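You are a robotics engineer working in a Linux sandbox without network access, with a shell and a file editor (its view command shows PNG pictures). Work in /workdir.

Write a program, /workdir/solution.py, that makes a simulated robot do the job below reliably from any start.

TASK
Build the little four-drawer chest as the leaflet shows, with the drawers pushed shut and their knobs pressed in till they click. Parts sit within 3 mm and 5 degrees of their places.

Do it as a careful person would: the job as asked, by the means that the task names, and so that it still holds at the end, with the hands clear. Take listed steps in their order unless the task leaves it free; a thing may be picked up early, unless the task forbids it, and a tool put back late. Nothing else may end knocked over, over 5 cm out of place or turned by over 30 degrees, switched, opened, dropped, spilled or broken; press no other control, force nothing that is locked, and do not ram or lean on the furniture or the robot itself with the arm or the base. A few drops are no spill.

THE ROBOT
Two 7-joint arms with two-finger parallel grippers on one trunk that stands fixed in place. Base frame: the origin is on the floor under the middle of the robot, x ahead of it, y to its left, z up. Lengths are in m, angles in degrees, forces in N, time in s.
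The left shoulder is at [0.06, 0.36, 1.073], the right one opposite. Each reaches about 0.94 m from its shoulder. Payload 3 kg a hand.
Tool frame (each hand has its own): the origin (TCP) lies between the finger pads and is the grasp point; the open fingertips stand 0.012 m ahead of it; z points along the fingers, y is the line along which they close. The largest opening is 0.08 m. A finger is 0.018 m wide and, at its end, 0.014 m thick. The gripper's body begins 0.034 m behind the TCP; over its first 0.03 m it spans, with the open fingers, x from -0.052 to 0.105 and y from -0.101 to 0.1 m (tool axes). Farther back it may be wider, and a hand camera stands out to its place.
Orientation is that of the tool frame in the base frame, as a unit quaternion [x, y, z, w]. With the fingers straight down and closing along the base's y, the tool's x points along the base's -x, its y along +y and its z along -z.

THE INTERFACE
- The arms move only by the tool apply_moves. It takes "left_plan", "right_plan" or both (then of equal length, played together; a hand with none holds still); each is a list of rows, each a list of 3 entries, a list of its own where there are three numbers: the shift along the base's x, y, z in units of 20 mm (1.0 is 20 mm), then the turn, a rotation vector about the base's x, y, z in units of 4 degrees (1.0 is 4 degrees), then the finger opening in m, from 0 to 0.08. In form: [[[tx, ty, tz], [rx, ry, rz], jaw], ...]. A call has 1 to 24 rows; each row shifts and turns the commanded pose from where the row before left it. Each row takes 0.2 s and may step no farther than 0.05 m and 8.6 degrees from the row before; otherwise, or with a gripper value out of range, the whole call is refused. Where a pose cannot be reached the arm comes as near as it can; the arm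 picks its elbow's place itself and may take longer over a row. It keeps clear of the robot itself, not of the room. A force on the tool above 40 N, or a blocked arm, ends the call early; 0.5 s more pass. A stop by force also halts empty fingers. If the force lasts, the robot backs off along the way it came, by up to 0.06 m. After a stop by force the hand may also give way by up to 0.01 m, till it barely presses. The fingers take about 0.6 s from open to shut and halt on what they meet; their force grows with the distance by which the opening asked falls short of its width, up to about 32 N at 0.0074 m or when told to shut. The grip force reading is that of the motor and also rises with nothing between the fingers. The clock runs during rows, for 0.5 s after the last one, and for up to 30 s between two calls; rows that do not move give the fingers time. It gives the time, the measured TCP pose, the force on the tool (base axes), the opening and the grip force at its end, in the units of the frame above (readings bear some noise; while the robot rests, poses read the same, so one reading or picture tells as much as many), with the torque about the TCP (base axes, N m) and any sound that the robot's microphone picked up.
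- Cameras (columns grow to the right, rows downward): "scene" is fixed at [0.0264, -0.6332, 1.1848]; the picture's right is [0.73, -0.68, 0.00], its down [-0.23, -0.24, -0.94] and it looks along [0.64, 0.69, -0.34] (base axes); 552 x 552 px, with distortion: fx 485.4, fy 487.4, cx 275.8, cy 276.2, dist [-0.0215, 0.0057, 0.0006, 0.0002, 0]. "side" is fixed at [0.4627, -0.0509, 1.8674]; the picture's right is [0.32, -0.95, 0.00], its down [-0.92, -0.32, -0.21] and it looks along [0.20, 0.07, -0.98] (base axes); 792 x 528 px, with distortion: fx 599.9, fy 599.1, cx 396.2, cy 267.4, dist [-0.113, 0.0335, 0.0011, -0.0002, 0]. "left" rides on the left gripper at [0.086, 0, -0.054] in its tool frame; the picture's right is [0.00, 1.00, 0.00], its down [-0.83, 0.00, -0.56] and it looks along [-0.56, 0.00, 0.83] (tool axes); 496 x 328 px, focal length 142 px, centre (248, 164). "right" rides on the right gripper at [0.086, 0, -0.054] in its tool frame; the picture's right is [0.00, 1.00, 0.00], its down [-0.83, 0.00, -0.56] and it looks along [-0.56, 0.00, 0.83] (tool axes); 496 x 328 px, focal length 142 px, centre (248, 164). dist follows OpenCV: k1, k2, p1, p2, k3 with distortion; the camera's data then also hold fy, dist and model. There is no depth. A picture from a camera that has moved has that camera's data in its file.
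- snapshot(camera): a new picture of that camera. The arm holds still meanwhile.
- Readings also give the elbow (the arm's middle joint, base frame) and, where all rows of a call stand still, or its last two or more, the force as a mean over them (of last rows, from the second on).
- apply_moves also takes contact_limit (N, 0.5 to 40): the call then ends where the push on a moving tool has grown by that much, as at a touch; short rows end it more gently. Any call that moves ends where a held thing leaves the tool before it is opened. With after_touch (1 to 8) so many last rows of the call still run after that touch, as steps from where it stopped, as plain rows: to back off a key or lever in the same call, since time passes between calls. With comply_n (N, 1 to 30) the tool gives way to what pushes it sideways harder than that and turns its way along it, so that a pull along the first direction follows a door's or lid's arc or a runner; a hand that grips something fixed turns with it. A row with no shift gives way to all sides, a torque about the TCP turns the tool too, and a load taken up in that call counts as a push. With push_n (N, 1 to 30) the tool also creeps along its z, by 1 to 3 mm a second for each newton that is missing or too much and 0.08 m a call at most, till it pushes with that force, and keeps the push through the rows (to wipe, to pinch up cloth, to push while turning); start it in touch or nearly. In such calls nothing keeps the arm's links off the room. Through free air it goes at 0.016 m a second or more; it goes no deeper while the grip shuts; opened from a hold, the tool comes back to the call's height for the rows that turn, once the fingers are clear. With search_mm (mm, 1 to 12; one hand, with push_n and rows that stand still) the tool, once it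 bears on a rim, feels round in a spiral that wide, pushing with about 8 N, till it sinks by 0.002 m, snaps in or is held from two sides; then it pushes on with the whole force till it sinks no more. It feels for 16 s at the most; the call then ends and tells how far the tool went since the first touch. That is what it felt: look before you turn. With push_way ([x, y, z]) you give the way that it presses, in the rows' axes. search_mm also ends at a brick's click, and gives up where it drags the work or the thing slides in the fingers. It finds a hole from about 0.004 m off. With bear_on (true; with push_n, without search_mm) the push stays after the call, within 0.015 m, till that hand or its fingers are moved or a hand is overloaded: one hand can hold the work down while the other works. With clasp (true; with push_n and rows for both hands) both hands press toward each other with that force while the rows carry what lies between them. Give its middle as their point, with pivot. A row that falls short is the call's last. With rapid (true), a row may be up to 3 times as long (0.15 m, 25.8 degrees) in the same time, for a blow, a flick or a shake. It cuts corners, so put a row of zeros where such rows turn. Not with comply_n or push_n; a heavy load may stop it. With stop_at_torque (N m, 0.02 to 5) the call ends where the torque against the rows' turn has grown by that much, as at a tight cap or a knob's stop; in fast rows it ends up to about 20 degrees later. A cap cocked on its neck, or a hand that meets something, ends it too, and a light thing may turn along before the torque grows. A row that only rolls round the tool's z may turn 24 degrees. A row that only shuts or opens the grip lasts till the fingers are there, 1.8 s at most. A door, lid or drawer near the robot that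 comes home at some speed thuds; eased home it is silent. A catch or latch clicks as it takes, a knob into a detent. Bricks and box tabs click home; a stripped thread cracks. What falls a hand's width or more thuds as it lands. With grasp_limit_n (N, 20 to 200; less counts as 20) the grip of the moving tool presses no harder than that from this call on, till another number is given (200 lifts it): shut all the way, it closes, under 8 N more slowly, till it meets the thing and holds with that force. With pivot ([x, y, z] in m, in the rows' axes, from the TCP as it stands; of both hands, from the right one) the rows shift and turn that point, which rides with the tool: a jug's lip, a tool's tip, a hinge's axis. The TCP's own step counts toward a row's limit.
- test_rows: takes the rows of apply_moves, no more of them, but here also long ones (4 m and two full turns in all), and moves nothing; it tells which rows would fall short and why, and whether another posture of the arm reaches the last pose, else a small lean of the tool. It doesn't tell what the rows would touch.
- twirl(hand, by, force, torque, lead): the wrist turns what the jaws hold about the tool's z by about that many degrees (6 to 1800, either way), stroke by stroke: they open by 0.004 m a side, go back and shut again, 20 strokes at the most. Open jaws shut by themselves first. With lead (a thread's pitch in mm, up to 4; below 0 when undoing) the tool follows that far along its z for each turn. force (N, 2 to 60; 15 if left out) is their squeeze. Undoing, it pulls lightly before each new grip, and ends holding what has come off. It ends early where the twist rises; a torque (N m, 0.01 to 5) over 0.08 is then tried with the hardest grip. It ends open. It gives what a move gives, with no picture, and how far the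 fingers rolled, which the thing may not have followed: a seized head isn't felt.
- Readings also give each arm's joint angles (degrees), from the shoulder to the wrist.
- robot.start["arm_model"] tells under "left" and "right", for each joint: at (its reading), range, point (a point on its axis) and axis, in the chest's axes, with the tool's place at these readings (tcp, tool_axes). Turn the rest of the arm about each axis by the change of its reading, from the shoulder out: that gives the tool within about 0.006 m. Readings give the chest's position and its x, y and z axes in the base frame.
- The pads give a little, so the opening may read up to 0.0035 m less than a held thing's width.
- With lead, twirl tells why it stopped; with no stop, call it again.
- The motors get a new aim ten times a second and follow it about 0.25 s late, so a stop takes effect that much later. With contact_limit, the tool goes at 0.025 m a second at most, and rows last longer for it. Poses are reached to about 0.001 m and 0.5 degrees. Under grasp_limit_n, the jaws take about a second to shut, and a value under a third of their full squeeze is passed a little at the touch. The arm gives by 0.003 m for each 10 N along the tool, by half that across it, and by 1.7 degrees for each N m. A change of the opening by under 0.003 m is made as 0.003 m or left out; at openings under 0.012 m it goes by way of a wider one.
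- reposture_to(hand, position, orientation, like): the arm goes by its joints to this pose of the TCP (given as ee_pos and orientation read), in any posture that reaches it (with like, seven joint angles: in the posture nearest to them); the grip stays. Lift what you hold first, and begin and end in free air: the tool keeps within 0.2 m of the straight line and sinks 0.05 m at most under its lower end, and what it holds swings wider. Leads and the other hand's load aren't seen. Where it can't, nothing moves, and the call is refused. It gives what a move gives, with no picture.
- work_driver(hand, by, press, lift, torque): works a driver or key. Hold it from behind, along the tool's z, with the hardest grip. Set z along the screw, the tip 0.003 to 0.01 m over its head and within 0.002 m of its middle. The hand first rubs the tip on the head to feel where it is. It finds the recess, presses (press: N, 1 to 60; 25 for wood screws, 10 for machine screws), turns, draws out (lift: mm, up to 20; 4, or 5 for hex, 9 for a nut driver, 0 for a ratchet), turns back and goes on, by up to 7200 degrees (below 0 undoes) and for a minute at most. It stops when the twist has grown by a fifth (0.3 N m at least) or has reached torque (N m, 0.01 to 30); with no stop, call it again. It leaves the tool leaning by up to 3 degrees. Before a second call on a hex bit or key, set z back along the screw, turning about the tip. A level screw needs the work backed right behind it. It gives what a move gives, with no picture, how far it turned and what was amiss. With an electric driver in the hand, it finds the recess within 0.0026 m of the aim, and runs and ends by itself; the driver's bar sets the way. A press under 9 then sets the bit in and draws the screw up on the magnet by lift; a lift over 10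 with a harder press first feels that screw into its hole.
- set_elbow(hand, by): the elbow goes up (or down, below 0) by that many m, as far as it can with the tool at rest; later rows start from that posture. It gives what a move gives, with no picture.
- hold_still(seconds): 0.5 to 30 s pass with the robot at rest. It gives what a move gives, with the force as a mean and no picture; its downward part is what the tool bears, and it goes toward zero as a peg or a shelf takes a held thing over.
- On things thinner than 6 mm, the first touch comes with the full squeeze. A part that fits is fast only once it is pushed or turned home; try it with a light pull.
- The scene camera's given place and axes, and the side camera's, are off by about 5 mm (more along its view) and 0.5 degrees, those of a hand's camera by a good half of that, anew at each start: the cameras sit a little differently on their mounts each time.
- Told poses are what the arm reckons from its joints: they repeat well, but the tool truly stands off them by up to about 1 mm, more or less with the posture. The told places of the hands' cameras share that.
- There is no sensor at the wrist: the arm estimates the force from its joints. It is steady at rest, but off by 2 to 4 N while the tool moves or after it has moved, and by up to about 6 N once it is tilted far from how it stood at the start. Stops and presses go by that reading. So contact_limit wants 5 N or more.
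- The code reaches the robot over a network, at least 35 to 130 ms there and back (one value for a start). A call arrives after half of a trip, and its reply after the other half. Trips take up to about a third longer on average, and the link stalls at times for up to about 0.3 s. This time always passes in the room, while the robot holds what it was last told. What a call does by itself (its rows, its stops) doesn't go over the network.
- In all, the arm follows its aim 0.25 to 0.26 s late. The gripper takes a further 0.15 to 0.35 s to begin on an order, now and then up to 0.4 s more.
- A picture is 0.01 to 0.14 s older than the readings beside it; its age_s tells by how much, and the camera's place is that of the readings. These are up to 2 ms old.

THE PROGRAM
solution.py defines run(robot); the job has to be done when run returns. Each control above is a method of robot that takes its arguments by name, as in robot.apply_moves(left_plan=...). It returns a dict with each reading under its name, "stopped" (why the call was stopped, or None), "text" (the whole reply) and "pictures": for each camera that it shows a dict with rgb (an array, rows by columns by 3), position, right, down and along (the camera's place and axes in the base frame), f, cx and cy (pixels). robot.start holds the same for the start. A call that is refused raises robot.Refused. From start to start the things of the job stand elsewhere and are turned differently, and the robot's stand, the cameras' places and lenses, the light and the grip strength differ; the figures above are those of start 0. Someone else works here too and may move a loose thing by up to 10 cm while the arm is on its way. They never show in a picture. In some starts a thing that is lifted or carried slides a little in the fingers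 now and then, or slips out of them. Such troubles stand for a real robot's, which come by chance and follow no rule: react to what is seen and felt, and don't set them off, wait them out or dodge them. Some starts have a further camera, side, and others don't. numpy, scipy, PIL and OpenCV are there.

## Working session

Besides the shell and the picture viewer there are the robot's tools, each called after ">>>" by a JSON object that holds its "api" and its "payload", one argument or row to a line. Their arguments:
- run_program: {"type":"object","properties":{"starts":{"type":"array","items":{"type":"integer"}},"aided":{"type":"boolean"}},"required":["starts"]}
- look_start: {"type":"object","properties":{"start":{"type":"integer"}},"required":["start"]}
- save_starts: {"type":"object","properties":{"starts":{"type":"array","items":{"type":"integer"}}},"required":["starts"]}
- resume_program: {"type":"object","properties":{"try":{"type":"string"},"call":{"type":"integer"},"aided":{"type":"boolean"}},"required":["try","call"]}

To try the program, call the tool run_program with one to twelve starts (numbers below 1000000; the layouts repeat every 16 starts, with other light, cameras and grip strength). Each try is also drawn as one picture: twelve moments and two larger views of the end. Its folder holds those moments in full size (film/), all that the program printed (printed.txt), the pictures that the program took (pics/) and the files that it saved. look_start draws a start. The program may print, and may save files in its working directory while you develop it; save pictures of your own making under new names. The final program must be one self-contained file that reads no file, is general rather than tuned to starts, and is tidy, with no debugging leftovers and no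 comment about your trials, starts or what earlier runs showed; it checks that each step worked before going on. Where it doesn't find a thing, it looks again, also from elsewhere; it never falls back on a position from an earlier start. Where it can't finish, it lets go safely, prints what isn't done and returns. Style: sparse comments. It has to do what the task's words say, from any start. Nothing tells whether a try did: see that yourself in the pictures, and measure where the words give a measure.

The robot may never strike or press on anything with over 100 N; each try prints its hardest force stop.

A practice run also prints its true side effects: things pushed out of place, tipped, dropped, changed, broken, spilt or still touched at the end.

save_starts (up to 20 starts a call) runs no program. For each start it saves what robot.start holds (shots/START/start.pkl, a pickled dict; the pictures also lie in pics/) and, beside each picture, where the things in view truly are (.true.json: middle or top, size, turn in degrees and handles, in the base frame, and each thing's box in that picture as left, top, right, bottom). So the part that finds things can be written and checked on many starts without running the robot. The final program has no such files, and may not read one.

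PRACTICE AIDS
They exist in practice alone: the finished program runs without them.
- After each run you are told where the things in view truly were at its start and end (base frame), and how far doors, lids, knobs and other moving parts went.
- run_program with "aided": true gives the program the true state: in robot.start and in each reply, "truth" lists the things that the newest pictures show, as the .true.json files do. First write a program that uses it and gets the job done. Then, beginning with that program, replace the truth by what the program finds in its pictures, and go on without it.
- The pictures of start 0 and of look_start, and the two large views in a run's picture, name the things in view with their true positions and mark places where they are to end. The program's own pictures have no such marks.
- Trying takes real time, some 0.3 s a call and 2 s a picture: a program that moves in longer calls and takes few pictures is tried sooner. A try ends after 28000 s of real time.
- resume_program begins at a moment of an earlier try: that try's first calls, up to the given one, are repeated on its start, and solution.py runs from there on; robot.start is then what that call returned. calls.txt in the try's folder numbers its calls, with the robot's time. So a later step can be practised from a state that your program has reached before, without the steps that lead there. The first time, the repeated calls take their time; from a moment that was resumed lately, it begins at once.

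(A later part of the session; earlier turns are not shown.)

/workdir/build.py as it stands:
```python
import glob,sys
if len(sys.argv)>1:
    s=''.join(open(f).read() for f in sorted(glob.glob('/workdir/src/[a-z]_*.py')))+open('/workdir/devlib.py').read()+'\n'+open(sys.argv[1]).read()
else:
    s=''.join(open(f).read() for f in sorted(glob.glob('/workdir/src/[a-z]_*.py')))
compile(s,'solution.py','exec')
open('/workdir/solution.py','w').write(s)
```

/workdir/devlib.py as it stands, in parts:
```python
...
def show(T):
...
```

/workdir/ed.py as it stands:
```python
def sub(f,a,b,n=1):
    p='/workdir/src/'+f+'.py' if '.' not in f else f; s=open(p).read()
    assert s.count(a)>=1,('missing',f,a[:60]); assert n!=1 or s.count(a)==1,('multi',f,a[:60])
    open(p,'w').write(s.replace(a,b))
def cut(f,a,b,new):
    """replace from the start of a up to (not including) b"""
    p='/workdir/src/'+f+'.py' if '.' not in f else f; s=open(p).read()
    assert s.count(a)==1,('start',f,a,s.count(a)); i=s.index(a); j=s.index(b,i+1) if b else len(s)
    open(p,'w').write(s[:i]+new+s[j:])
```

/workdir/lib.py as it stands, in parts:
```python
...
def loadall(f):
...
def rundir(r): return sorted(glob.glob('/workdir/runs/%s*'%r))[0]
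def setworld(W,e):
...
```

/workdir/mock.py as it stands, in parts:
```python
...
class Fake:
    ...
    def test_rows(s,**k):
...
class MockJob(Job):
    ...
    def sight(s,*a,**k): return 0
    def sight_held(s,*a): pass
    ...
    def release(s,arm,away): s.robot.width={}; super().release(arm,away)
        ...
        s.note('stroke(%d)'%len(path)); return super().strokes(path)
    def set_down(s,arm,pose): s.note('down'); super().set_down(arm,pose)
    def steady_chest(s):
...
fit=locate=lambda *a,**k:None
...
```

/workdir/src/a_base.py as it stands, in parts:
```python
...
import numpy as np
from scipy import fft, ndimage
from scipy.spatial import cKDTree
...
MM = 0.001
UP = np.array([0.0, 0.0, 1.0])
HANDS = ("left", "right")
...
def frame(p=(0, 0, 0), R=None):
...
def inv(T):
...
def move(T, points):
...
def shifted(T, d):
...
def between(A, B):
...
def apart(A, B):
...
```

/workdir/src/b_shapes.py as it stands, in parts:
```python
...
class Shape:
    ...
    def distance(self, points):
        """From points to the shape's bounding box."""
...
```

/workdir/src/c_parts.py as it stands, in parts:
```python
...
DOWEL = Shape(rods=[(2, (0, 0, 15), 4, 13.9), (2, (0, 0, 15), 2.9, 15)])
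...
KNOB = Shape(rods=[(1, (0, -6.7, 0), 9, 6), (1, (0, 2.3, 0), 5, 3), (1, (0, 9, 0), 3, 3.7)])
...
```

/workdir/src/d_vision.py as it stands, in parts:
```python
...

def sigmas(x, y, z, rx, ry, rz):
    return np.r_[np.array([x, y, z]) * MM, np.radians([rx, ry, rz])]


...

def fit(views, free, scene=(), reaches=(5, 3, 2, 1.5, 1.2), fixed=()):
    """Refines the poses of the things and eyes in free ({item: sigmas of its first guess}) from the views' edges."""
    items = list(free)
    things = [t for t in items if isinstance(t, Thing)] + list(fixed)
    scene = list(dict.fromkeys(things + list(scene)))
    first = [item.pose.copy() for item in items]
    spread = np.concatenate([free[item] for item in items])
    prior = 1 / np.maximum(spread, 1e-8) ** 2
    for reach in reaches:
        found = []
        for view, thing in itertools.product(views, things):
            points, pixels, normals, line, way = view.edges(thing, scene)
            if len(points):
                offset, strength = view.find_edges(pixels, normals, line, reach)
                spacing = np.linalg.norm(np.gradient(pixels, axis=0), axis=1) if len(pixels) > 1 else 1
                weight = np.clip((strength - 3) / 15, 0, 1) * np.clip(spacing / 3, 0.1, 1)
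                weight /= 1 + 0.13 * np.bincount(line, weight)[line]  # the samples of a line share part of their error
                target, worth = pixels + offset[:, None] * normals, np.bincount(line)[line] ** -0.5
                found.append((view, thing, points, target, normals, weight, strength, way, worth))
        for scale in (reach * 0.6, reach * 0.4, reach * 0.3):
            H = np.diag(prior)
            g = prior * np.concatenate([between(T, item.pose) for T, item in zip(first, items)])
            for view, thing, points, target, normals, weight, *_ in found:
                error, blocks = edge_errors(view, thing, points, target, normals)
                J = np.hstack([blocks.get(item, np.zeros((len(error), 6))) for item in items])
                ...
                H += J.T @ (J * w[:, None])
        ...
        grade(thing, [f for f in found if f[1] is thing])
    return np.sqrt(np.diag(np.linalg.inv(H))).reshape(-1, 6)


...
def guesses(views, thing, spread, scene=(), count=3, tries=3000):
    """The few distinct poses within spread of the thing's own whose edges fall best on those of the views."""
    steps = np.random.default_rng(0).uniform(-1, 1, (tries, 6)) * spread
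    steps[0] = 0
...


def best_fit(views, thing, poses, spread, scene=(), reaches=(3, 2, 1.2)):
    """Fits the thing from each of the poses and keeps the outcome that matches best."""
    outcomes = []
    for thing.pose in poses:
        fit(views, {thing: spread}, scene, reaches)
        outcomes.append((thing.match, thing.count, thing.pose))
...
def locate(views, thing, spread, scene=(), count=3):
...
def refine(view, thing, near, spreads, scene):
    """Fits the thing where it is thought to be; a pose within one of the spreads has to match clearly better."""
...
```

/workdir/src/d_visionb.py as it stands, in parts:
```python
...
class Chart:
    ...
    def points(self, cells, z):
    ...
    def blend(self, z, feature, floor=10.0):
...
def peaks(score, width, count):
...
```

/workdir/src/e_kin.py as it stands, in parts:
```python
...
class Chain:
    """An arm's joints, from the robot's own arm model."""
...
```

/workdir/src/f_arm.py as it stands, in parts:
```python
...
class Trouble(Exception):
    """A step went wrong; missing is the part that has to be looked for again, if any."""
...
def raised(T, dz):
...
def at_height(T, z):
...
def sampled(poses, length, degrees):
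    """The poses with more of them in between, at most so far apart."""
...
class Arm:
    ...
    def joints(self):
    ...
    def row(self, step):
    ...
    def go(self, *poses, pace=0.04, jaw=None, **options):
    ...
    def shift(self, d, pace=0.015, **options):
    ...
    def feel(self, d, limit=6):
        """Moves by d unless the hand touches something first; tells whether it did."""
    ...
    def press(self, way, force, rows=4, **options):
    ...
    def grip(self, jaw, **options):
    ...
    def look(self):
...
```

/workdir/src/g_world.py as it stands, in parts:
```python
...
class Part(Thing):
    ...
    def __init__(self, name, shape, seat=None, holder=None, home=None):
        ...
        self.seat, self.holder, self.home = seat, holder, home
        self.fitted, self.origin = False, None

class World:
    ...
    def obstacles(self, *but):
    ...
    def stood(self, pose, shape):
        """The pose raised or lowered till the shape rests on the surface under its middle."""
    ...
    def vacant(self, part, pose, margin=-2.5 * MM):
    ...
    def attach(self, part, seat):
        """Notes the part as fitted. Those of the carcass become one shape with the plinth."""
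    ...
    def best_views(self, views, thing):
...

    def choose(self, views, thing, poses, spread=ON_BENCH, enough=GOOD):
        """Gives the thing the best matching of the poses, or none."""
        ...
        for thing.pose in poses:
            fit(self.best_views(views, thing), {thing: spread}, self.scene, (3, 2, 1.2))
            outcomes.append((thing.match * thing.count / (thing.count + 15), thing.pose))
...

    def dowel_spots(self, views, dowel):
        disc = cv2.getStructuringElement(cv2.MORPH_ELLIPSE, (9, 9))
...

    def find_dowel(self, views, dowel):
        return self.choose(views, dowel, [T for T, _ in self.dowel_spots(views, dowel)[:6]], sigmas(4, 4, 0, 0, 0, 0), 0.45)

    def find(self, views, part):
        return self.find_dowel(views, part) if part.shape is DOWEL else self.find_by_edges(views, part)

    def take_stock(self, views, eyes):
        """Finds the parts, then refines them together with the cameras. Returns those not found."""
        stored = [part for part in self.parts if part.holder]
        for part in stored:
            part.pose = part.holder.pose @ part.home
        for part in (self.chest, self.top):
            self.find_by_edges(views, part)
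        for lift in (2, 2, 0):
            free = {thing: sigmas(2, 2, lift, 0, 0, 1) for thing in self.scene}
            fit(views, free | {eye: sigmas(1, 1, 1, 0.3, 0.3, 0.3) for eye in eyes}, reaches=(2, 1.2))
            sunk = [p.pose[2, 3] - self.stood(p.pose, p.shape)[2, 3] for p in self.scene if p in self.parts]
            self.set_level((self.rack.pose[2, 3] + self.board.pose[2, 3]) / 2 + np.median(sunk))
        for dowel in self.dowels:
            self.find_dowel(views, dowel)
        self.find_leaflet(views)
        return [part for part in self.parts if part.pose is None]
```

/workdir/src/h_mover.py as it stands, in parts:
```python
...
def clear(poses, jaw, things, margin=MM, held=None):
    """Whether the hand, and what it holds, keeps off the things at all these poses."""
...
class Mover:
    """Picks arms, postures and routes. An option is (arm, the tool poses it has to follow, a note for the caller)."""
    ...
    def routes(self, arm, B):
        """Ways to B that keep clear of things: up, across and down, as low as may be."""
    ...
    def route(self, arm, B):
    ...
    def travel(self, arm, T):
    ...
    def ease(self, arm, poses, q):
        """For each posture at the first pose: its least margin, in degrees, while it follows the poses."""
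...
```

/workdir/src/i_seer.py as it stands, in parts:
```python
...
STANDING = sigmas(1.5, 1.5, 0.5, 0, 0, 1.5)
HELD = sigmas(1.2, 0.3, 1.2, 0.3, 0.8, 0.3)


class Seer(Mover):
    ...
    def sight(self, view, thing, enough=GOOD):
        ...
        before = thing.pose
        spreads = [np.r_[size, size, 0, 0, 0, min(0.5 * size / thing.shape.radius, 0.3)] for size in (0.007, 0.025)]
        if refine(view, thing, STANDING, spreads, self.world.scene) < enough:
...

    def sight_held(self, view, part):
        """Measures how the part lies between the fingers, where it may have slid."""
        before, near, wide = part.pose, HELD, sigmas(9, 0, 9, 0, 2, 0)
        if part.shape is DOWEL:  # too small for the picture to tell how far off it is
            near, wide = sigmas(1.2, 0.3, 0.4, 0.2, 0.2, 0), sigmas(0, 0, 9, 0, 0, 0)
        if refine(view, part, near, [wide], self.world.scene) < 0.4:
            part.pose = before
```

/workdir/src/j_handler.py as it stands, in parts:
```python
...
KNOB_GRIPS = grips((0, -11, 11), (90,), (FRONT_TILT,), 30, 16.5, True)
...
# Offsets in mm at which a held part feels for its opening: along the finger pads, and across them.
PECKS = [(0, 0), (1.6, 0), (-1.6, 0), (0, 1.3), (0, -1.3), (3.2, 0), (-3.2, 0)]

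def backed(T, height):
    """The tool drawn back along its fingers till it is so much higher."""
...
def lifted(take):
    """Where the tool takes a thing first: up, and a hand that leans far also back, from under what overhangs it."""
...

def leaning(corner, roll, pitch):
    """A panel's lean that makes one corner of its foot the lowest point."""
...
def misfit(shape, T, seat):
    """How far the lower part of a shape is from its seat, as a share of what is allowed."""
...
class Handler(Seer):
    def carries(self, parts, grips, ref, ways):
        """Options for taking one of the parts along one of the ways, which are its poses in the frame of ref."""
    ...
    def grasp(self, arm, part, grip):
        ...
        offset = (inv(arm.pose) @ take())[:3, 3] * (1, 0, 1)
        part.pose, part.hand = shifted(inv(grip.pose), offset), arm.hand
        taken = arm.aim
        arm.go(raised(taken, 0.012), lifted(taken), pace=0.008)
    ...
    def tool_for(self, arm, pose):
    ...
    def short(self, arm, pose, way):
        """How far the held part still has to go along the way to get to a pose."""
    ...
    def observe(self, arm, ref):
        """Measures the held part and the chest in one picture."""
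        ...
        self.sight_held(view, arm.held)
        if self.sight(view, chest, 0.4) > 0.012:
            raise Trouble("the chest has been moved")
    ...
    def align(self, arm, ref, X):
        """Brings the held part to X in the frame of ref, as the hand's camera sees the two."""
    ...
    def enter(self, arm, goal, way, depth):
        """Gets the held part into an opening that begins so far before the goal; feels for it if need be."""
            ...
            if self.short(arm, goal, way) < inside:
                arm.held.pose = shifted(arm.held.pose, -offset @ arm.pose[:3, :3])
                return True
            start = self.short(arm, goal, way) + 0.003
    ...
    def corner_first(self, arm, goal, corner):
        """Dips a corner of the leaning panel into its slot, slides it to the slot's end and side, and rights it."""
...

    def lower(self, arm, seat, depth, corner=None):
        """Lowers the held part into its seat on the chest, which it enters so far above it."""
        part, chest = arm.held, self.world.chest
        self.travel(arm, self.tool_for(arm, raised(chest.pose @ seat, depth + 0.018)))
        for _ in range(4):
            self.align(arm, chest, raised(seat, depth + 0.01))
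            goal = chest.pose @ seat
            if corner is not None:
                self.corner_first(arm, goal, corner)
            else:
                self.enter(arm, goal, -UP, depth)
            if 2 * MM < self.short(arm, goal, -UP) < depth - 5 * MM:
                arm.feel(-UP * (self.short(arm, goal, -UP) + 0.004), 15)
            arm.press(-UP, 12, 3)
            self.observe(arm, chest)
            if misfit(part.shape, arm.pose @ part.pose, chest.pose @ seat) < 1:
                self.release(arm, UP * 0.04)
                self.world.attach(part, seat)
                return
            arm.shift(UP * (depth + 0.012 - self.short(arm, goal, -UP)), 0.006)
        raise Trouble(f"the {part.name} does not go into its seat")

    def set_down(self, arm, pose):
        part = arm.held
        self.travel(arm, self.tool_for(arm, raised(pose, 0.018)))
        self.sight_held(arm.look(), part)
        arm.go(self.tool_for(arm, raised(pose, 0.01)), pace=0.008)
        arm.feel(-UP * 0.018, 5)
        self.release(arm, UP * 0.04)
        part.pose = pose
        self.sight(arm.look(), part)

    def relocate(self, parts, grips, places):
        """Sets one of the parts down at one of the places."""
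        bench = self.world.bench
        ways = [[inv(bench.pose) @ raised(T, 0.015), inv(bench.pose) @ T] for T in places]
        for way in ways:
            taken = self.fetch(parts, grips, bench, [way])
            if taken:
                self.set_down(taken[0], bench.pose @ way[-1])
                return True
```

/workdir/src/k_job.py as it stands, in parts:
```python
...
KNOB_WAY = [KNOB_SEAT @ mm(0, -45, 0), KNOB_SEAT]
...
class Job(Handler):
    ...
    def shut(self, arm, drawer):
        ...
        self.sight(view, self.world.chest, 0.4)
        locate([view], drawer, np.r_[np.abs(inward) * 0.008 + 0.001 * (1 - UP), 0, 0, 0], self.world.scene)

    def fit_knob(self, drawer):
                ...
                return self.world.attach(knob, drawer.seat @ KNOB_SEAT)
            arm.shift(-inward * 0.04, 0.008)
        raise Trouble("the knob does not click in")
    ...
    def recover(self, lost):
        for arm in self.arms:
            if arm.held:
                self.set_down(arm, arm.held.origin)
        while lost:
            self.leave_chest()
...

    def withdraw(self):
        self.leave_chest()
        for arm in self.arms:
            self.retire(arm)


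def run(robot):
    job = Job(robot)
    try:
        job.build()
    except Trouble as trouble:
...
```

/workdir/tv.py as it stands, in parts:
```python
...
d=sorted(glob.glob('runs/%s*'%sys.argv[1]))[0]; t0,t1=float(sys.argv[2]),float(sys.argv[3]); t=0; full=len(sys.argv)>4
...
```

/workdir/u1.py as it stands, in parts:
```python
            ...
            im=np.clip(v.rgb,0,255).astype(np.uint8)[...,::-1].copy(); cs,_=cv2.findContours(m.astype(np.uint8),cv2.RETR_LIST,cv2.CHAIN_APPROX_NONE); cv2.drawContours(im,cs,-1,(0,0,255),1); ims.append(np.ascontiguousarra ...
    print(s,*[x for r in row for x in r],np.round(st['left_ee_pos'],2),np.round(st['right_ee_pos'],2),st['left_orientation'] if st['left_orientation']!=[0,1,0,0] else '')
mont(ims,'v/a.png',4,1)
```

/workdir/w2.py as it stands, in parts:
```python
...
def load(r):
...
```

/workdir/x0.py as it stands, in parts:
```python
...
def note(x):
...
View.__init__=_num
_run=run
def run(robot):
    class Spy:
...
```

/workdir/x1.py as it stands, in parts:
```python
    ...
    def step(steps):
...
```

```bash
cd /workdir && cat > /tmp/e.py <<'E'
import sys; sys.path.insert(0,'/workdir')
from ed import *
sub('a_base','from scipy import fft, ndimage','from scipy import fft, linalg, ndimage')
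cut('d_vision','def sigmas(','ON_BENCH','''def sigmas(x, y, z, rx, ry, rz, axes=np.eye(3)):
    """How unsure a pose is, in mm and degrees along and about the axes; as a matrix that makes steps of unit noise."""
    return linalg.block_diag(axes, axes) * np.maximum(np.r_[np.array([x, y, z]) * MM, np.radians([rx, ry, rz])], 1e-6)


''')
sub('d_vision','''    spread = np.concatenate([free[item] for item in items])
    prior = 1 / np.maximum(spread, 1e-8) ** 2
''','''    prior = linalg.block_diag(*(np.linalg.inv(free[item]).T @ np.linalg.inv(free[item]) for item in items))
''')
sub('d_vision','''            H = np.diag(prior)
            g = prior * np''','''            H = prior.copy()
            g = prior @ np''')
sub('d_vision','''    return np.sqrt(np.diag(np.linalg.inv(H))).reshape(-1, 6)
''','')
sub('d_vision','(tries, 6)) * spread','(tries, 6)) @ spread.T')
sub('d_vision','''reaches=(5, 3, 2, 1.5, 1.2), fixed=()):''','''reaches=(3, 2, 1.2)):''')
sub('d_vision','if isinstance(t, Thing)] + list(fixed)','if isinstance(t, Thing)]')
sub('d_vision','def best_fit(views, thing, poses, spread, scene=(), reaches=(3, 2, 1.2)):','def best_fit(views, thing, poses, spread, scene=()):')
sub('d_vision','fit(views, {thing: spread}, scene, reaches)','fit(views, {thing: spread}, scene)')
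sub('g_world','{thing: spread}, self.scene, (3, 2, 1.2))','{thing: spread}, self.scene)')
cut('g_world','    def dowel_spots(self','    def find(self','''    def find_dowel(self, views, dowel):
        """Dowels are too thin for a scan of edges: it takes small pale spots, and fits the edges there."""
        disc = cv2.getStructuringElement(cv2.MORPH_ELLIPSE, (9, 9))

        def paleness(picture):
            r, _, b = np.log(cv2.GaussianBlur(picture, (0, 0), 1) + 15).transpose(2, 0, 1)
            warmer, lighter = (cv2.morphologyEx(x, cv2.MORPH_TOPHAT, disc) for x in (r - b, r))
            return (np.clip(warmer + 0.25 * lighter, 0, 0.25) * np.clip((0.75 - r + b) / 0.2, 0, 1))[..., None]

        others = [part for part in self.obstacles(dowel) if part in self.parts]
        chart, outcomes = self.chart(views, others), [(0.036, None)]
        score = cv2.GaussianBlur(np.minimum(*(chart.blend(z, paleness) for z in (0.016, 0.027))), (0, 0), 1)
        score -= np.maximum(*(cv2.morphologyEx(score, cv2.MORPH_OPEN, np.ones(n)) for n in ((1, 13), (13, 1))))
        score -= 2 * ndimage.median_filter(score, 15)
        for cell in peaks(score, 7, 20):
            spot = chart.points(cell, 0)[0]
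            if score[tuple(cell)] > 0.05 and all(part.shape.distance(move(inv(part.pose), spot)) > 6 * MM for part in others):
                dowel.pose = self.stood(frame(spot), DOWEL)
                locate(self.best_views(views, dowel), dowel, sigmas(8, 8, 0, 0, 0, 0), self.scene)
                pose = self.stood(dowel.pose, DOWEL)
                if self.vacant(dowel, raised(pose, 4 * MM), -1.5 * MM):
                    outcomes.append((score[tuple(cell)] * dowel.match * dowel.count / (dowel.count + 15), pose))
        dowel.pose = max(outcomes, key=lambda o: o[0])[1]
        return dowel.pose is not None

''')
sub('i_seer','spreads = [np.r_[size, size, 0, 0, 0, min(0.5 * size / thing.shape.radius, 0.3)] for size in (0.007, 0.025)]',
 'spreads = [sigmas(size, size, 0, 0, 0, min(0.03 * size / thing.shape.radius, 17)) for size in (7, 25)]')
cut('i_seer','    def sight_held(self',None,'''    def sight_held(self, view, part):
        """Measures how the part lies between the fingers, where it may have slid."""
        near, wide, axes = sigmas(1.2, 0.3, 1.2, 0.3, 0.8, 0.3), sigmas(9, 0, 9, 0, 2, 0), part.pose[:3, :3]
        if part.shape is DOWEL:  # dowel and knob are too small for the picture to tell how far away they are
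            near, wide = sigmas(0.7, 0.7, 0.4, 0, 0, 0, axes), sigmas(0, 0, 9, 0, 0, 0, axes)
        elif part.shape is KNOB:
            near, wide = sigmas(0.3, 1, 0, 0, 0, 0, axes), sigmas(0, 6, 0, 0, 0, 0, axes)
        part.pose = part.gripped
        if refine(view, part, near, [wide], self.world.scene) < 0.4:
            part.pose = part.gripped
        elif apart(part.pose, part.gripped)[0] > 2.5 * MM:
            part.gripped = part.pose
''')
sub('i_seer','HELD = sigmas(1.2, 0.3, 1.2, 0.3, 0.8, 0.3)\n','')
sub('g_world','self.fitted, self.origin = False, None','self.fitted, self.origin, self.gripped = False, None, None')
sub('j_handler','''        part.pose, part.hand = shifted(inv(grip.pose), offset), arm.hand
''','''        part.pose = part.gripped = shifted(inv(grip.pose), offset)
        part.hand = arm.hand
''')
sub('j_handler','''        if self.sight(view, chest, 0.4) > 0.012:''','''        if arm.held is not self.world.top and self.sight(view, chest, 0.4) > 0.012:  # the top hides it''')
sub('j_handler','''                arm.held.pose = shifted(arm.held.pose, -offset @ arm.pose[:3, :3])
''','''                arm.held.pose = arm.held.gripped = shifted(arm.held.pose, -offset @ arm.pose[:3, :3])
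''')
cut('j_handler','    def lower(self','    def set_down','''    def lower(self, arm, seat, depth, corner=None):
        """Lowers the held part into its seat on the chest, which it enters so far above it."""
        part, chest = arm.held, self.world.chest
        self.travel(arm, self.tool_for(arm, raised(chest.pose @ seat, depth + 0.018)))
        for _ in range(3):
            self.align(arm, chest, raised(seat, depth + 0.01))
            goal = chest.pose @ seat
            if corner is not None:
                self.corner_first(arm, goal, corner)
            elif self.enter(arm, goal, -UP, depth) and self.short(arm, goal, -UP) > 2 * MM:
                arm.feel(-UP * (self.short(arm, goal, -UP) + 0.004), 12)
            arm.press(-UP, 12, 3)
            stuck = corner is None and self.short(arm, goal, -UP) < 0.6 * depth  # lifting it would lift its seat too
            if not stuck:
                self.observe(arm, chest)
            if stuck or misfit(part.shape, arm.pose @ part.pose, chest.pose @ seat) < 1:
                high = part.shape is DOWEL or self.short(arm, goal, -UP) > 2 * MM
                self.release(arm, UP * 0.04)
                if high:
                    self.tamp(arm, part, goal)
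                self.world.attach(part, seat)
                return self.sight(arm.look(), chest, 0.35)
            arm.shift(UP * (depth + 0.012 - self.short(arm, goal, -UP)), 0.006)
        raise Trouble(f"the {part.name} does not go into its seat", chest)

    def tamp(self, arm, part, goal):
        """Pushes a part down to the goal with the shut fingertips, which also feel whether it is there."""
        head = move(goal, (0, 0, part.shape.high[2]))
        arm.grip(0)
        arm.go(shifted(arm.aim, (head - fingertip(arm.aim)) * (1, 1, 0)), pace=0.015)
        touched = arm.feel(UP * (head - fingertip(arm.pose) - 0.004))
        for force in (12, 20, 30) * touched:
            arm.press(-UP, force, 5)
            if fingertip(arm.pose)[2] < head[2] + 1.2 * MM:
                break
        proud = fingertip(arm.pose)[2] - head[2]
        arm.shift(UP * 0.03, 0.01)
        if not touched:
            raise Trouble(f"the {part.name} is not in its seat", part)
        if proud > 3 * MM:
            print(f"The {part.name} stands {proud / MM:.0f} mm proud of its place.")

''')
sub('j_handler','''def leaning(corner''','''def fingertip(T):
    """The lowest point of the shut fingers."""
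    return move(T, (-0.009 * np.sign(T[2, 0]) * (abs(T[2, 0]) > 0.1), 0, 0.0124))


def leaning(corner''')
sub('j_handler','PECKS = [(0, 0), (1.6, 0), (-1.6, 0), (0, 1.3), (0, -1.3), (3.2, 0), (-3.2, 0)]','PECKS = [(0, 0), (1.6, 0), (-1.6, 0), (0, 1.3), (0, -1.3), (3.2, 0), (-3.2, 0), (4.8, 0), (-4.8, 0)]')
sub('k_job','np.r_[np.abs(inward) * 0.008 + 0.001 * (1 - UP), 0, 0, 0]','sigmas(1, 8, 0, 0, 0, 0, drawer.pose[:3, :3])')
cut('k_job','    def withdraw(self)','def run(','''    def withdraw(self):
        """Lets go of everything and takes the hands clear."""
        for step, *arguments in [(self.put_back, arm) for arm in self.arms] + [(self.leave_chest,)] + [(self.retire, arm) for arm in self.arms]:
            try:
                step(*arguments)
            except Trouble as trouble:
                print("trouble:", trouble)


''')
sub('k_job','''            if arm.held:
                self.set_down(arm, arm.held.origin)
''','''            self.put_back(arm)
''')
sub('j_handler','''    def relocate(self''','''    def put_back(self, arm):
        """Returns what the hand holds to where it was taken, else sets it down on what is below."""
        part = arm.held
        if part and self.route(arm, self.tool_for(arm, raised(part.origin, 0.018))):
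            self.set_down(arm, part.origin)
        elif part:
            arm.feel(-UP * (move(arm.pose @ part.pose, part.shape.points)[:, 2].min() - self.world.level + 0.005), 5)
            self.release(arm, UP * 0.04)
            raise Trouble(f"the {part.name} could not be put back", part)

    def relocate(self''')
sub('x0.py','_run=run','''_cf=Arm.can_follow
def _c(self,*poses):
    chain=(self.aim,)+poses; rows=[self.row(between(A,B)) for A,B in zip(chain,poses)]
    try: text=self.robot.test_rows(**{self.hand+'_plan':rows})['text']
    except self.robot.Refused as e: note('refused %s'%e); return False
    if 'fall short' in text: note('test %s n%d %s'%(self.hand[0],len(rows),text[:110].replace('\\n',' ')))
    return 'fall short' not in text
Arm.can_follow=_c
_ro=Mover.route
def _r(self,arm,B):
    w=_ro(self,arm,B)
    if w is None: note('noroute %s %s'%(arm.hand[0],show(B)))
    return w
Mover.route=_r
_run=run''')
E
python3 /tmp/e.py && python3 - <<'E'
from w2 import *
for r in '023 025 026_start0 026_start2 026_start7 026_start12'.split():
    W,V,ds=load(r); t=time.time()
    print(r,[np.round((d.pose[:2,3]-min(ds,key=lambda x:np.linalg.norm(d.pose[:2,3]-x[:2]))[:2])*1e3).tolist() if W.find_dowel(V,d) else None for d in W.dowels],'%.1f'%(time.time()-t))
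# why no way back with the knob
import mock
E=loadall(rundir('026_start12')+'/troubles.pkl')
for e in E: print(e['msg'],e['state']['time_s'],e['steadying'],e['state']['right_ee_pos'],np.round(e['state']['right_joint angles']))
E
python3 tv.py 026_start12 1050 1140 all | cut -c1-170 | tail -22
```

```text
023 [[1.0, -0.0], [0.0, -0.0]] 6.9
025 [[1.0, -1.0], [-0.0, 1.0]] 6.7
026_start0 [[1.0, -0.0], [-0.0, 1.0]] 6.2
026_start2 [[0.0, 0.0], [-0.0, -1.0]] 8.5
026_start7 [[-55.0, -345.0], [1.0, 2.0]] 5.2
026_start12 [[1.0, 0.0], [-193.0, 82.0]] 5.9
the dowel is not where it was 269.8 None [0.8847, -0.521, 0.7912] [-17.  70.   9.  55.  -7.  36.  -8.]
the dowel has been moved 285.8 None [0.8599, -0.5495, 0.8264] [-23.  58.  12.  80.   5.   8. -24.]
no way to fit the dowel 318.9 None [0.6828, 0.0349, 0.9078] [ 52.  48. -28.  77.  23.  61. 112.]
the dowel has been moved 335.9 None [0.8687, -0.5217, 0.8264] [ -5.  61. -10.  66.  20.  35. -23.]
the dowel is not where it was 339.2 None [0.8871, -0.51, 0.7914] [ -5.  70. -10.  54.  19.  37. -22.]
the top slipped out of the fingers 492.1 None [0.4098, -0.3603, 1.0899] [ -5. -37.   4. 150.   3.  66.  -2.]
no way to take a knob 774.4 None [0.5739, -0.0674, 0.8387] [  -6.   31.   38.  127. -120.   40.  -48.]
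the knob does not click in 928.3 left [0.5984, -0.0698, 0.8513] [  -2.   30.   32.  123. -118.   34.  -50.]
the knob does not click in 1120.5 left [0.6004, -0.0713, 0.8311] [  16.   30.   13.  120. -119.   28.  -43.]
the right hand did not get to its place 1120.5 left [0.6004, -0.0713, 0.8311] [  16.   30.   13.  120. -119.   28.  -43.]
the right hand did not get to its place 1120.5 left [0.6004, -0.0713, 0.8311] [  16.   30.   13.  120. -119.   28.  -43.]
the right hand did not get to its place 1120.5 left [0.6004, -0.0713, 0.8311] [  16.   30.   13.  120. -119.   28.  -43.]
the right hand did not get to its place 1120.5 left [0.6004, -0.0713, 0.8311] [  16.   30.   13.  120. -119.   28.  -43.]
1091.4 r n3 {p: 9} [628.8 -69.6 838.6] r[-179.9 -46.1 -0.3] F[-9 -0.5 -1.7] w165 
1092.2 r n1 [628.6 -70.3 838.6] r[-179.9 -46 -0.2] F[-0.1 0.6 -2.1] w165 
1093.1 r n2 {cl: 6} [626 -70.3 831.5] r[-179.9 -46 -0.2] F[-0.7 -0.5 -1.8] w165 
1094.2 r n3 {cl: 6} [628.6 -70.1 832] r[-179.9 -46 -0.2] F[-1.3 -0.4 -2.1] w165 TOUCH3
1095.3 r n3 {p: 9} [628.8 -69.9 831.8] r[-179.9 -45.9 -0.2] F[-7.6 -1.3 -0.9] w165 
1096.0 r n1 [628.6 -70.3 831.5] r[-179.9 -46 -0.2] F[-1.8 -0.5 -3.1] w165 
1096.8 r n1 {cl: 6} [628.7 -70.2 834.5] r[-179.9 -45.9 -0.3] F[-1.7 0.8 -3.7] w165 
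1113.7 r n2 {p: 9, S: 3} [629.4 -71.3 831.5] r[-179.9 -45.9 -0.2] F[-8.2 -2 -2] w165 went[0.0009, -0.0011, -0.0031]
1115.5 r n6 {p: 12} [629.6 -71.1 831.4] r[-179.9 -45.9 -0.2] F[-11.6 -3.1 0.6] w165 
1117.2 r n6 {p: 17} [629.8 -70.8 831.5] r[-179.9 -45.8 -0.2] F[-16.3 -3.5 1.3] w165 
1118.9 r n6 {p: 23} [630.5 -70.5 831.7] r[-179.8 -45.6 -0.2] F[-23.1 -6.1 2.6] w165 
1120.5 r n5 [600.4 -71.3 831.1] r[-179.8 -46.4 -0.7] F[-0.7 1 -2.4] w165 
# TROUBLE the knob does not click in
# TROUBLE the right hand did not get to its place
# TROUBLE the right hand did not get to its place
# TROUBLE the right hand did not get to its place
# TROUBLE the right hand did not get to its place
1122.3 l n5 [729.8 -36.1 905.7] r[179.7 0.3 -31.2] F[-1.7 0.1 -0.5] w000 
1125.7 l n12 [644.9 -35.7 1059.4] r[179.7 0.2 -31.2] F[-0.3 -1.3 0.4] w000 
1130.5 l repos n0 {hand: left} [409.6 359.1 1090.2] r[180 0.2 179.9] F[0.4 -1.2 -0.2] w000 
1135.9 r n24 [507.7 -213 1090] r[-155 -21.8 -97.7] F[0.5 -1 -0.7] w165 
1139.4 r n14 [409.8 -360.4 1090.2] r[-179.9 0.3 -179.9] F[-0.4 -2.7 -0.3] w165 
```

```bash
cd /workdir && cat >> lib.py <<'E'
def job_from(run,i,start=None):
    import mock
    e=loadall(rundir(run)+'/troubles.pkl')[i]; n=int(rundir(run).split('start')[-1])%16
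    f=mock.Fake(n); f.start.update({k:v for k,v in e['state'].items() if k!='pictures'}); 
    for h in HANDS: f.q[h]=np.radians(f.start[h+'_joint angles']); f.T[h]=frame(f.start[h+'_ee_pos'],Rotation.from_quat(f.start[h+'_orientation']).as_matrix())
    chest=frame(f.start['chest position'],np.array(f.start['chest axes']).T); f.ch={h:Chain(f.start['arm_model'][h],chest) for h in HANDS}
    j=Job(f); setworld(j.world,e); j.station=e['station']
    for a,jaw,E in zip(j.arms,e['jaws'],e['eyes']):
        a.jaw=jaw; a.eye.pose=E; a.held=next((p for p in j.world.parts if p.hand==a.hand),None)
        if e['steadying']==a.hand: j.steadying=a
    return j
E
python3 - <<'E'
from lib import *
j=job_from('026_start12',6); L,R=j.arms; W=j.world
R.chain=R.chain
L.state['left_ee_pos']=[0.7308,-0.0372,0.8853]; j.steadying=L
print(show(L.pose),show(R.pose))
d=W.drawers[0]
ops=list(j.carries(W.knobs,KNOB_GRIPS,d,[KNOB_WAY])); print(len(ops),[ (o[0].hand,W.knobs.index(o[2][0])) for o in ops], show(d.pose))
for arm,poses,_ in ops:
    top = max(arm.pose[2, 3], W.level + 0.18)
    way = [arm.pose, at_height(arm.pose, top), at_height(poses[0], top)] + poses
    print(j.ease(arm,way,arm.joints[None]), len(list(j.routes(arm,poses[0]))))
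for k in W.knobs:
    take=k.pose@KNOB_GRIPS[0].pose; put=[d.pose@X@KNOB_GRIPS[0].pose for X in KNOB_WAY]; top=max(take[2,3]+0.039,put[0][2,3])
    poses = [backed(take, 0.055), take, lifted(take), at_height(lifted(take), top), at_height(put[0], top), *put]
    taking = [raised(poses[0], 0.08)] + poses[:4]
    for nm,ps in (('take',sampled(taking[2::-1] + taking[1:], 0.015, 9)),('put',sampled(poses[4:], 0.015, 9))):
        print(nm,[t.name for t in j.obstacles(R) if not clear(ps,0.03,[t])],end=' ')
    print()
from w2 import *
W,V,ds=load('026_start7'); d=W.dowels[0]
import lib
_l=locate
def loc(vs,t,*a):
    b=t.pose; _l(vs,t,*a); print(show(b)[:20],show(t.pose)[:20],round(t.match,2),t.count,W.vacant(t,raised(W.stood(t.pose,DOWEL),0.004),-0.0015))
lib.locate=loc
W.find_dowel(V,d); print(ds)
E
```

```text
[730.8 -37.2 885.3] r[-179.94   -0.22  -30.96] [573.9 -67.4 838.7] r[179.99 -47.03  -1.12]
4 [('right', 0), ('right', 1), ('right', 2), ('right', 3)] [683.56 -68.73 812.44] r[ -0.     0.   -91.11]
[18.39611005] 6
[8.08585584] 6
[0.] 6
[0.] 6
take [] put [] 
take [] put [] 
take [] put [] 
take [] put [] 
[ 714.97 -119.99  74 [ 714.97 -119.99  74 0.0 0 True
[689.   206.01 748.6 [689.   206.01 748.6 0.0 0 True
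[ 714.97 -189.99  74 [ 714.97 -189.99  74 0.0 0 True
[796.98 -92.   739.6 [796.98 -92.   739.6 0.0 0 False
[ 716.96 -263.99  74 [ 716.96 -263.99  74 0.0 0 False
[773.   158.   739.6 [773.   158.   739.6 0.0 0 True
[ 714.96 -335.99  74 [ 714.96 -335.99  74 0.0 0 True
[ 786.97 -216.    74 [ 786.97 -216.    74 0.0 0 False
[ 696.97 -183.99  74 [ 696.97 -183.99  74 0.0 0 False
[ 786.96 -244.    74 [ 786.96 -244.    74 0.0 0 False
[array([0.774, 0.16 , 0.755]), array([0.686, 0.199, 0.764])]
```

```bash
cd /workdir && python3 - <<'E'
from ed import *
sub('g_world','''            spot = chart.points(cell, 0)[0]
            if score[tuple(cell)] > 0.05 and all(part.shape.distance(move(inv(part.pose), spot)) > 6 * MM for part in others):
                dowel.pose = self.stood(frame(spot), DOWEL)
''','''            dowel.pose = self.stood(frame(chart.points(cell, 0)[0]), DOWEL)
            room = min(part.shape.distance(move(inv(part.pose) @ dowel.pose, DOWEL.middle / 2)) for part in others)
            if score[tuple(cell)] > 0.05 and room > 5 * MM:
''')
sub('k_job','            arm.shift(-inward * 0.04, 0.008)','            arm.shift(inward * (self.short(arm, goal, inward) - 0.05), 0.008)')
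E
python3 - <<'E'
from w2 import *
for r in '023 026_start2 026_start7 026_start12'.split():
    W,V,ds=load(r); t=time.time()
    print(r,[np.round((d.pose[:2,3]-min(ds,key=lambda x:np.linalg.norm(d.pose[:2,3]-x[:2]))[:2])*1e3).tolist() if W.find_dowel(V,d) else None for d in W.dowels],'%.1f'%(time.time()-t))
E
python3 build.py x0.py
```

```text
023 [[1.0, -0.0], [0.0, -0.0]] 2.1
026_start2 [[0.0, 0.0], [-0.0, -1.0]] 2.6
026_start7 [[1.0, 2.0], [-0.0, 0.0]] 1.6
026_start12 [[1.0, 0.0], [-193.0, 82.0]] 1.7
```

>>> {"api": "run_program", "payload": {
  "starts": [2,7,12,5,9,14],
  "aided": true
}}

```text
start 2: the program ran to its end; ended at 861 s after 682 calls; force stops 0; side effects: none; picture: runs/027_start2/film.png
truly, at the start (base frame, m): chest plinth middle [0.829, 0.03, 0.751], turned 175.0 degrees; left side panel middle [0.638, 0.412, 0.801], turned -90.0 degrees; right side panel middle [0.638, 0.288, 0.801], turned -90.0 degrees; middle panel middle [0.635, 0.35, 0.801], turned -90.0 degrees; back panel middle [0.65, 0.21, 0.797], turned 0.0 degrees; dowel middle [0.656, 0.157, 0.755], turned 144.0 degrees; dowel middle [0.676, 0.13, 0.755], turned 128.0 degrees; chest top middle [0.815, 0.331, 0.768], turned 74.0 degrees; small drawer middle [0.782, -0.121, 0.771], turned -90.0 degrees; small drawer middle [0.782, -0.194, 0.771], turned -90.0 degrees; small drawer middle [0.782, -0.267, 0.771], turned -90.0 degrees; small drawer middle [0.782, -0.34, 0.771], turned -90.0 degrees; drawer knob middle [0.656, -0.12, 0.758], turned -90.0 degrees; drawer knob middle [0.656, -0.193, 0.758], turned -90.0 degrees; drawer knob middle [0.656, -0.266, 0.758], turned -90.0 degrees; drawer knob middle [0.656, -0.339, 0.758], turned -90.0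 degrees
truly, at the end (base frame, m): chest plinth middle [0.685, 0.062, 0.751], turned -91.0 degrees; left side panel middle [0.689, 0.126, 0.806], turned -91.0 degrees; right side panel middle [0.687, -0.003, 0.806], turned -91.0 degrees; middle panel middle [0.682, 0.062, 0.806], turned -91.0 degrees; back panel middle [0.732, 0.061, 0.81], turned -91.0 degrees; dowel middle [0.686, 0.129, 0.859], turned 60.0 degrees; dowel middle [0.683, -0.005, 0.859], turned 128.0 degrees; chest top middle [0.684, 0.062, 0.877], turned -91.0 degrees; small drawer middle [0.682, 0.028, 0.835], turned -91.0 degrees; small drawer middle [0.683, 0.095, 0.784], turned -91.0 degrees; small drawer middle [0.682, 0.028, 0.784], turned -91.0 degrees; small drawer middle [0.683, 0.096, 0.835], turned -91.0 degrees; drawer knob middle [0.63, 0.029, 0.835], turned -91.0 degrees; drawer knob middle [0.631, 0.096, 0.784], turned -91.0 degrees; drawer knob middle [0.629, 0.029, 0.784], turned -91.0 degrees; drawer knob middle [0.631, 0.097, 0.835], turned -91.0 degrees
ey65 g_p152 pan192 pan221 pan253 pan282 dow315 dow352 trouble: the top is not where it was
top404 dra459 dra500 dra543 dra638 kno665 kno728 kno754 kno843

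start 7: the program ran to its end; ended at 974 s after 789 calls; force stops 0; side effects: none; picture: runs/027_start7/film.png
truly, at the start (base frame, m): chest plinth middle [0.825, 0.044, 0.751], turned -88.0 degrees; left side panel middle [0.68, 0.422, 0.801], turned -90.0 degrees; right side panel middle [0.68, 0.298, 0.801], turned -90.0 degrees; middle panel middle [0.677, 0.36, 0.801], turned -90.0 degrees; back panel middle [0.692, 0.22, 0.797], turned 0.0 degrees; dowel middle [0.774, 0.16, 0.755], turned 43.0 degrees; dowel middle [0.686, 0.199, 0.764], turned -132.0 degrees; chest top middle [0.872, 0.327, 0.768], turned 174.0 degrees; small drawer middle [0.832, -0.121, 0.771], turned -90.0 degrees; small drawer middle [0.832, -0.194, 0.771], turned -90.0 degrees; small drawer middle [0.832, -0.267, 0.771], turned -90.0 degrees; small drawer middle [0.832, -0.34, 0.771], turned -90.0 degrees; drawer knob middle [0.706, -0.12, 0.758], turned -90.0 degrees; drawer knob middle [0.706, -0.193, 0.758], turned -90.0 degrees; drawer knob middle [0.706, -0.266, 0.758], turned -90.0 degrees; drawer knob middle [0.706, -0.339, 0.758], turned -90.0 degrees
truly, at the end (base frame, m): chest plinth middle [0.74, 0.069, 0.751], turned -90.0 degrees; left side panel middle [0.743, 0.133, 0.806], turned -90.0 degrees; right side panel middle [0.742, 0.004, 0.806], turned -90.0 degrees; middle panel middle [0.736, 0.069, 0.806], turned -91.0 degrees; back panel middle [0.787, 0.068, 0.81], turned -90.0 degrees; dowel middle [0.739, 0.001, 0.859], turned -58.0 degrees; chest top middle [0.739, 0.069, 0.877], turned 90.0 degrees; small drawer middle [0.738, 0.103, 0.835], turned -90.0 degrees; small drawer middle [0.737, 0.103, 0.784], turned -90.0 degrees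; small drawer middle [0.737, 0.035, 0.784], turned -90.0 degrees; small drawer middle [0.737, 0.035, 0.835], turned -90.0 degrees; drawer knob middle [0.685, 0.103, 0.835], turned -90.0 degrees; drawer knob middle [0.685, 0.103, 0.784], turned -90.0 degrees; drawer knob middle [0.684, 0.035, 0.784], turned -90.0 degrees; drawer knob middle [0.685, 0.036, 0.835], turned -90.0 degrees; net curtain middle [0.501, 0.628, 1.41], its own corners [[0.393, 0.64, 0.91], [0.591, 0.635, 0.904], [0.613, 0.629, 1.905], [0.41, 0.628, 1.912]], 1% lying open
ey63 g_p126 pan169 pan197 pan249 pan279 dow312 dow357 top390 dra446 dra486 trouble: the drawer is not where it was
trouble: the fingers met something on their way to the drawer
trouble: the fingers met something on their way to the drawer
dra751 trouble: the drawer is not where it was
dra842 kno868 kno895 kno920 kno955

start 12: the program ran to its end; ended at 1127 s after 1031 calls; force stops 0; side effects: none; picture: runs/027_start12/film.png
truly, at the start (base frame, m): chest plinth middle [0.754, -0.084, 0.751], turned -177.0 degrees; left side panel middle [0.638, 0.312, 0.801], turned -90.0 degrees; right side panel middle [0.638, 0.188, 0.801], turned -90.0 degrees; middle panel middle [0.635, 0.25, 0.801], turned -90.0 degrees; back panel middle [0.65, 0.11, 0.797], turned 0.0 degrees; dowel middle [0.838, 0.051, 0.755], turned -35.0 degrees; chest top middle [0.83, 0.247, 0.768], turned 11.0 degrees; small drawer middle [0.782, -0.221, 0.771], turned -90.0 degrees; small drawer middle [0.782, -0.294, 0.771], turned -90.0 degrees; small drawer middle [0.782, -0.367, 0.771], turned -90.0 degrees; small drawer middle [0.782, -0.44, 0.771], turned -90.0 degrees; drawer knob middle [0.656, -0.22, 0.758],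 turned -90.0 degrees; drawer knob middle [0.656, -0.293, 0.758], turned -90.0 degrees; drawer knob middle [0.656, -0.366, 0.758], turned -90.0 degrees; drawer knob middle [0.656, -0.439, 0.758], turned -90.0 degrees; panel rack middle [0.72, 0.215, 0.758], turned -90.0 degrees
truly, at the end (base frame, m): chest plinth middle [0.691, -0.038, 0.751], turned -91.0 degrees; left side panel middle [0.695, 0.026, 0.806], turned -91.0 degrees; right side panel middle [0.692, -0.102, 0.806], turned -91.0 degrees; middle panel middle [0.687, -0.037, 0.806], turned -91.0 degrees; back panel middle [0.738, -0.039, 0.81], turned -91.0 degrees; dowel middle [0.692, 0.029, 0.859], turned -125.0 degrees; dowel middle [0.69, -0.105, 0.86], turned -99.0 degrees; chest top middle [0.691, -0.038, 0.877], turned -91.0 degrees; small drawer middle [0.688, -0.071, 0.835], turned -91.0 degrees; small drawer middle [0.689, -0.004, 0.784], turned -91.0 degrees; small drawer middle [0.688, -0.071, 0.784], turned -91.0 degrees; small drawer middle [0.689, -0.004, 0.835], turned -91.0 degrees; drawer knob middle [0.635, -0.07, 0.835], turned -91.0 degrees; drawer knob middle [0.637, -0.003, 0.784], turned -91.0 degrees; drawer knob middle [0.635, -0.07, 0.784], turned -91.0 degrees; drawer knob middle [0.656, -0.44, 0.758], turned -90.0 degrees
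ey64 g_p128 pan158 pan186 trouble: the middle panel slipped out of the fingers
pan230 pan257 dow299 dow341 trouble: the top slipped out of the fingers
top396 dra449 dra495 dra546 dra639 trouble: no way to take a knob
kno688 kno751 trouble: the fingers met something on their way to the knob
trouble: the knob was not found
kno1058 trouble: no way to take a knob
trouble: no way to take a knob
trouble: no way to take a knob
trouble: no way to take a knob
trouble: no way to take a knob
trouble: no way to take a knob
trouble: no way to take a knob
Not finished: no way to take a knob - not fitted: knob

start 5: the program ran to its end; ended at 1023 s after 795 calls; force stops 0; side effects: none; picture: runs/027_start5/film.png
truly, at the start (base frame, m): chest plinth middle [0.808, 0.084, 0.751], turned 84.0 degrees; left side panel middle [0.627, 0.455, 0.801], turned -92.0 degrees; right side panel middle [0.623, 0.331, 0.801], turned -92.0 degrees; middle panel middle [0.622, 0.393, 0.801], turned -92.0 degrees; back panel middle [0.632, 0.252, 0.797], turned -2.0 degrees; dowel middle [0.626, 0.1, 0.755], turned -5.0 degrees; dowel middle [0.638, 0.125, 0.755], turned -8.0 degrees; chest top middle [0.824, 0.4, 0.768], turned 60.0 degrees; small drawer middle [0.782, -0.071, 0.771], turned -90.0 degrees; small drawer middle [0.782, -0.144, 0.771], turned -90.0 degrees; small drawer middle [0.782, -0.217, 0.771], turned -90.0 degrees; small drawer middle [0.782, -0.29, 0.771], turned -90.0 degrees; drawer knob middle [0.656, -0.07, 0.758], turned -90.0 degrees; drawer knob middle [0.656, -0.143, 0.758], turned -90.0 degrees; drawer knob middle [0.656, -0.216, 0.758], turned -90.0 degrees; drawer knob middle [0.656, -0.289, 0.758], turned -90.0 degrees
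truly, at the end (base frame, m): chest plinth middle [0.682, 0.105, 0.751], turned -87.0 degrees; left side panel middle [0.681, 0.169, 0.806], turned -87.0 degrees; right side panel middle [0.687, 0.041, 0.806], turned -87.0 degrees; middle panel middle [0.678, 0.105, 0.806], turned -87.0 degrees; back panel middle [0.728, 0.107, 0.81], turned -87.0 degrees; dowel middle [0.685, 0.037, 0.859], turned -97.0 degrees; dowel middle [0.678, 0.172, 0.864], turned -96.0 degrees; chest top middle [0.681, 0.104, 0.877], turned 93.0 degrees; small drawer middle [0.68, 0.071, 0.835], turned -88.0 degrees; small drawer middle [0.678, 0.138, 0.784], turned -87.0 degrees; small drawer middle [0.68, 0.071, 0.784], turned -87.0 degrees; small drawer middle [0.677, 0.138, 0.835], turned -87.0 degrees; drawer knob middle [0.625, 0.135, 0.835], turned -87.0 degrees; drawer knob middle [0.628, 0.069, 0.835], turned -88.0 degrees; drawer knob middle [0.625, 0.136, 0.784], turned -87.0 degrees; drawer knob middle [0.628, 0.069, 0.784], turned -87.0 degrees
ey68 g_p174 pan209 pan240 trouble: the middle panel slipped out of the fingers
trouble: the middle panel slipped out of the fingers
pan329 trouble: the back panel slipped out of the fingers
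pan387 The dowel stands 6 mm proud of its place.
dow428 dow520 trouble: the top slipped out of the fingers
top576 dra640 dra681 dra723 dra820 kno851 kno878 kno913 kno1006

start 9: the program ran to its end; ended at 957 s after 755 calls; force stops 0; side effects: none; picture: runs/027_start9/film.png
truly, at the start (base frame, m): chest plinth middle [0.828, 0.005, 0.751], turned 176.0 degrees; left side panel middle [0.695, 0.41, 0.801], turned -91.0 degrees; right side panel middle [0.693, 0.286, 0.801], turned -91.0 degrees; middle panel middle [0.691, 0.348, 0.801], turned -91.0 degrees; back panel middle [0.704, 0.208, 0.797], turned -1.0 degrees; dowel middle [0.79, 0.194, 0.764], turned 100.0 degrees; dowel middle [0.697, 0.024, 0.755], turned 153.0 degrees; chest top middle [0.864, 0.335, 0.768], turned -64.0 degrees; small drawer middle [0.832, -0.121, 0.771], turned -90.0 degrees; small drawer middle [0.832, -0.194, 0.771], turned -90.0 degrees; small drawer middle [0.832, -0.267, 0.771], turned -90.0 degrees; small drawer middle [0.832, -0.34, 0.771], turned -90.0 degrees; drawer knob middle [0.706, -0.12, 0.758], turned -90.0 degrees; drawer knob middle [0.706, -0.193, 0.758], turned -90.0 degrees; drawer knob middle [0.706, -0.266, 0.758], turned -90.0 degrees; drawer knob middle [0.706, -0.339, 0.758], turned -90.0 degrees
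truly, at the end (base frame, m): chest plinth middle [0.739, 0.064, 0.751], turned -92.0 degrees; left side panel middle [0.744, 0.128, 0.806], turned -92.0 degrees; right side panel middle [0.74, 0.0, 0.806], turned -92.0 degrees; middle panel middle [0.736, 0.064, 0.806], turned -92.0 degrees; back panel middle [0.786, 0.063, 0.81], turned -92.0 degrees; dowel middle [0.737, -0.003, 0.863], turned 12.0 degrees; dowel middle [0.74, 0.131, 0.859], turned 55.0 degrees; chest top middle [0.738, 0.064, 0.877], turned -91.0 degrees; small drawer middle [0.736, 0.03, 0.835], turned -92.0 degrees; small drawer middle [0.738, 0.098, 0.784], turned -92.0 degrees; small drawer middle [0.736, 0.03, 0.784], turned -92.0 degrees; small drawer middle [0.737, 0.098, 0.835], turned -91.0 degrees; drawer knob middle [0.685, 0.099, 0.784], turned -92.0 degrees; drawer knob middle [0.683, 0.032, 0.835], turned -92.0 degrees; drawer knob middle [0.683, 0.032, 0.784], turned -92.0 degrees; drawer knob middle [0.685, 0.099, 0.835], turned -91.0 degrees
ey68 g_p148 pan192 pan224 pan267 pan296 dow331 The dowel stands 4 mm proud of its place.
dow378 top409 dra467 dra509 dra552 dra653 trouble: no way to take a knob
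kno756 kno825 kno896 kno935

start 14: the program ran to its end; ended at 957 s after 786 calls; force stops 0; side effects: none; picture: runs/027_start14/film.png
truly, at the start (base frame, m): chest plinth middle [0.761, -0.018, 0.751], turned -100.0 degrees; left side panel middle [0.63, 0.371, 0.801], turned -89.0 degrees; right side panel middle [0.631, 0.247, 0.801], turned -89.0 degrees; middle panel middle [0.627, 0.309, 0.801], turned -89.0 degrees; back panel middle [0.644, 0.169, 0.797], turned 1.0 degrees; dowel middle [0.633, 0.095, 0.755], turned 133.0 degrees; dowel middle [0.661, 0.107, 0.755], turned -144.0 degrees; chest top middle [0.781, 0.306, 0.768], turned 89.0 degrees; small drawer middle [0.782, -0.171, 0.771], turned -90.0 degrees; small drawer middle [0.782, -0.244, 0.771], turned -90.0 degrees; small drawer middle [0.782, -0.317, 0.771], turned -90.0 degrees; small drawer middle [0.782, -0.39, 0.771], turned -90.0 degrees; drawer knob middle [0.656, -0.17, 0.758], turned -90.0 degrees; drawer knob middle [0.656, -0.243, 0.758], turned -90.0 degrees; drawer knob middle [0.656, -0.316, 0.758], turned -90.0 degrees; drawer knob middle [0.656, -0.389, 0.758], turned -90.0 degrees
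truly, at the end (base frame, m): chest plinth middle [0.695, 0.012, 0.751], turned -90.0 degrees; left side panel middle [0.698, 0.077, 0.806], turned -90.0 degrees; right side panel middle [0.698, -0.052, 0.806], turned -90.0 degrees; middle panel middle [0.691, 0.012, 0.806], turned -90.0 degrees; back panel middle [0.742, 0.013, 0.81], turned -90.0 degrees; dowel middle [0.694, 0.08, 0.859], turned 62.0 degrees; dowel middle [0.694, -0.055, 0.859], turned -124.0 degrees; chest top middle [0.694, 0.012, 0.877], turned 90.0 degrees; small drawer middle [0.693, -0.021, 0.835], turned -90.0 degrees; small drawer middle [0.692, 0.046, 0.784], turned -90.0 degrees; small drawer middle [0.692, -0.021, 0.784], turned -90.0 degrees; small drawer middle [0.693, 0.046, 0.835], turned -90.0 degrees; drawer knob middle [0.64, -0.021, 0.835], turned -90.0 degrees; drawer knob middle [0.64, 0.046, 0.784], turned -90.0 degrees; drawer knob middle [0.639, -0.021, 0.784], turned -90.0 degrees; drawer knob middle [0.64, 0.046, 0.835], turned -90.0 degrees
ey65 g_p147 pan180 pan219 pan251 pan282 dow316 dow354 trouble: the top slipped out of the fingers
top420 dra474 dra516 dra573 trouble: the drawer slipped out of the fingers
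dra736 trouble: no way to take a knob
kno791 kno816 kno848 kno941
```

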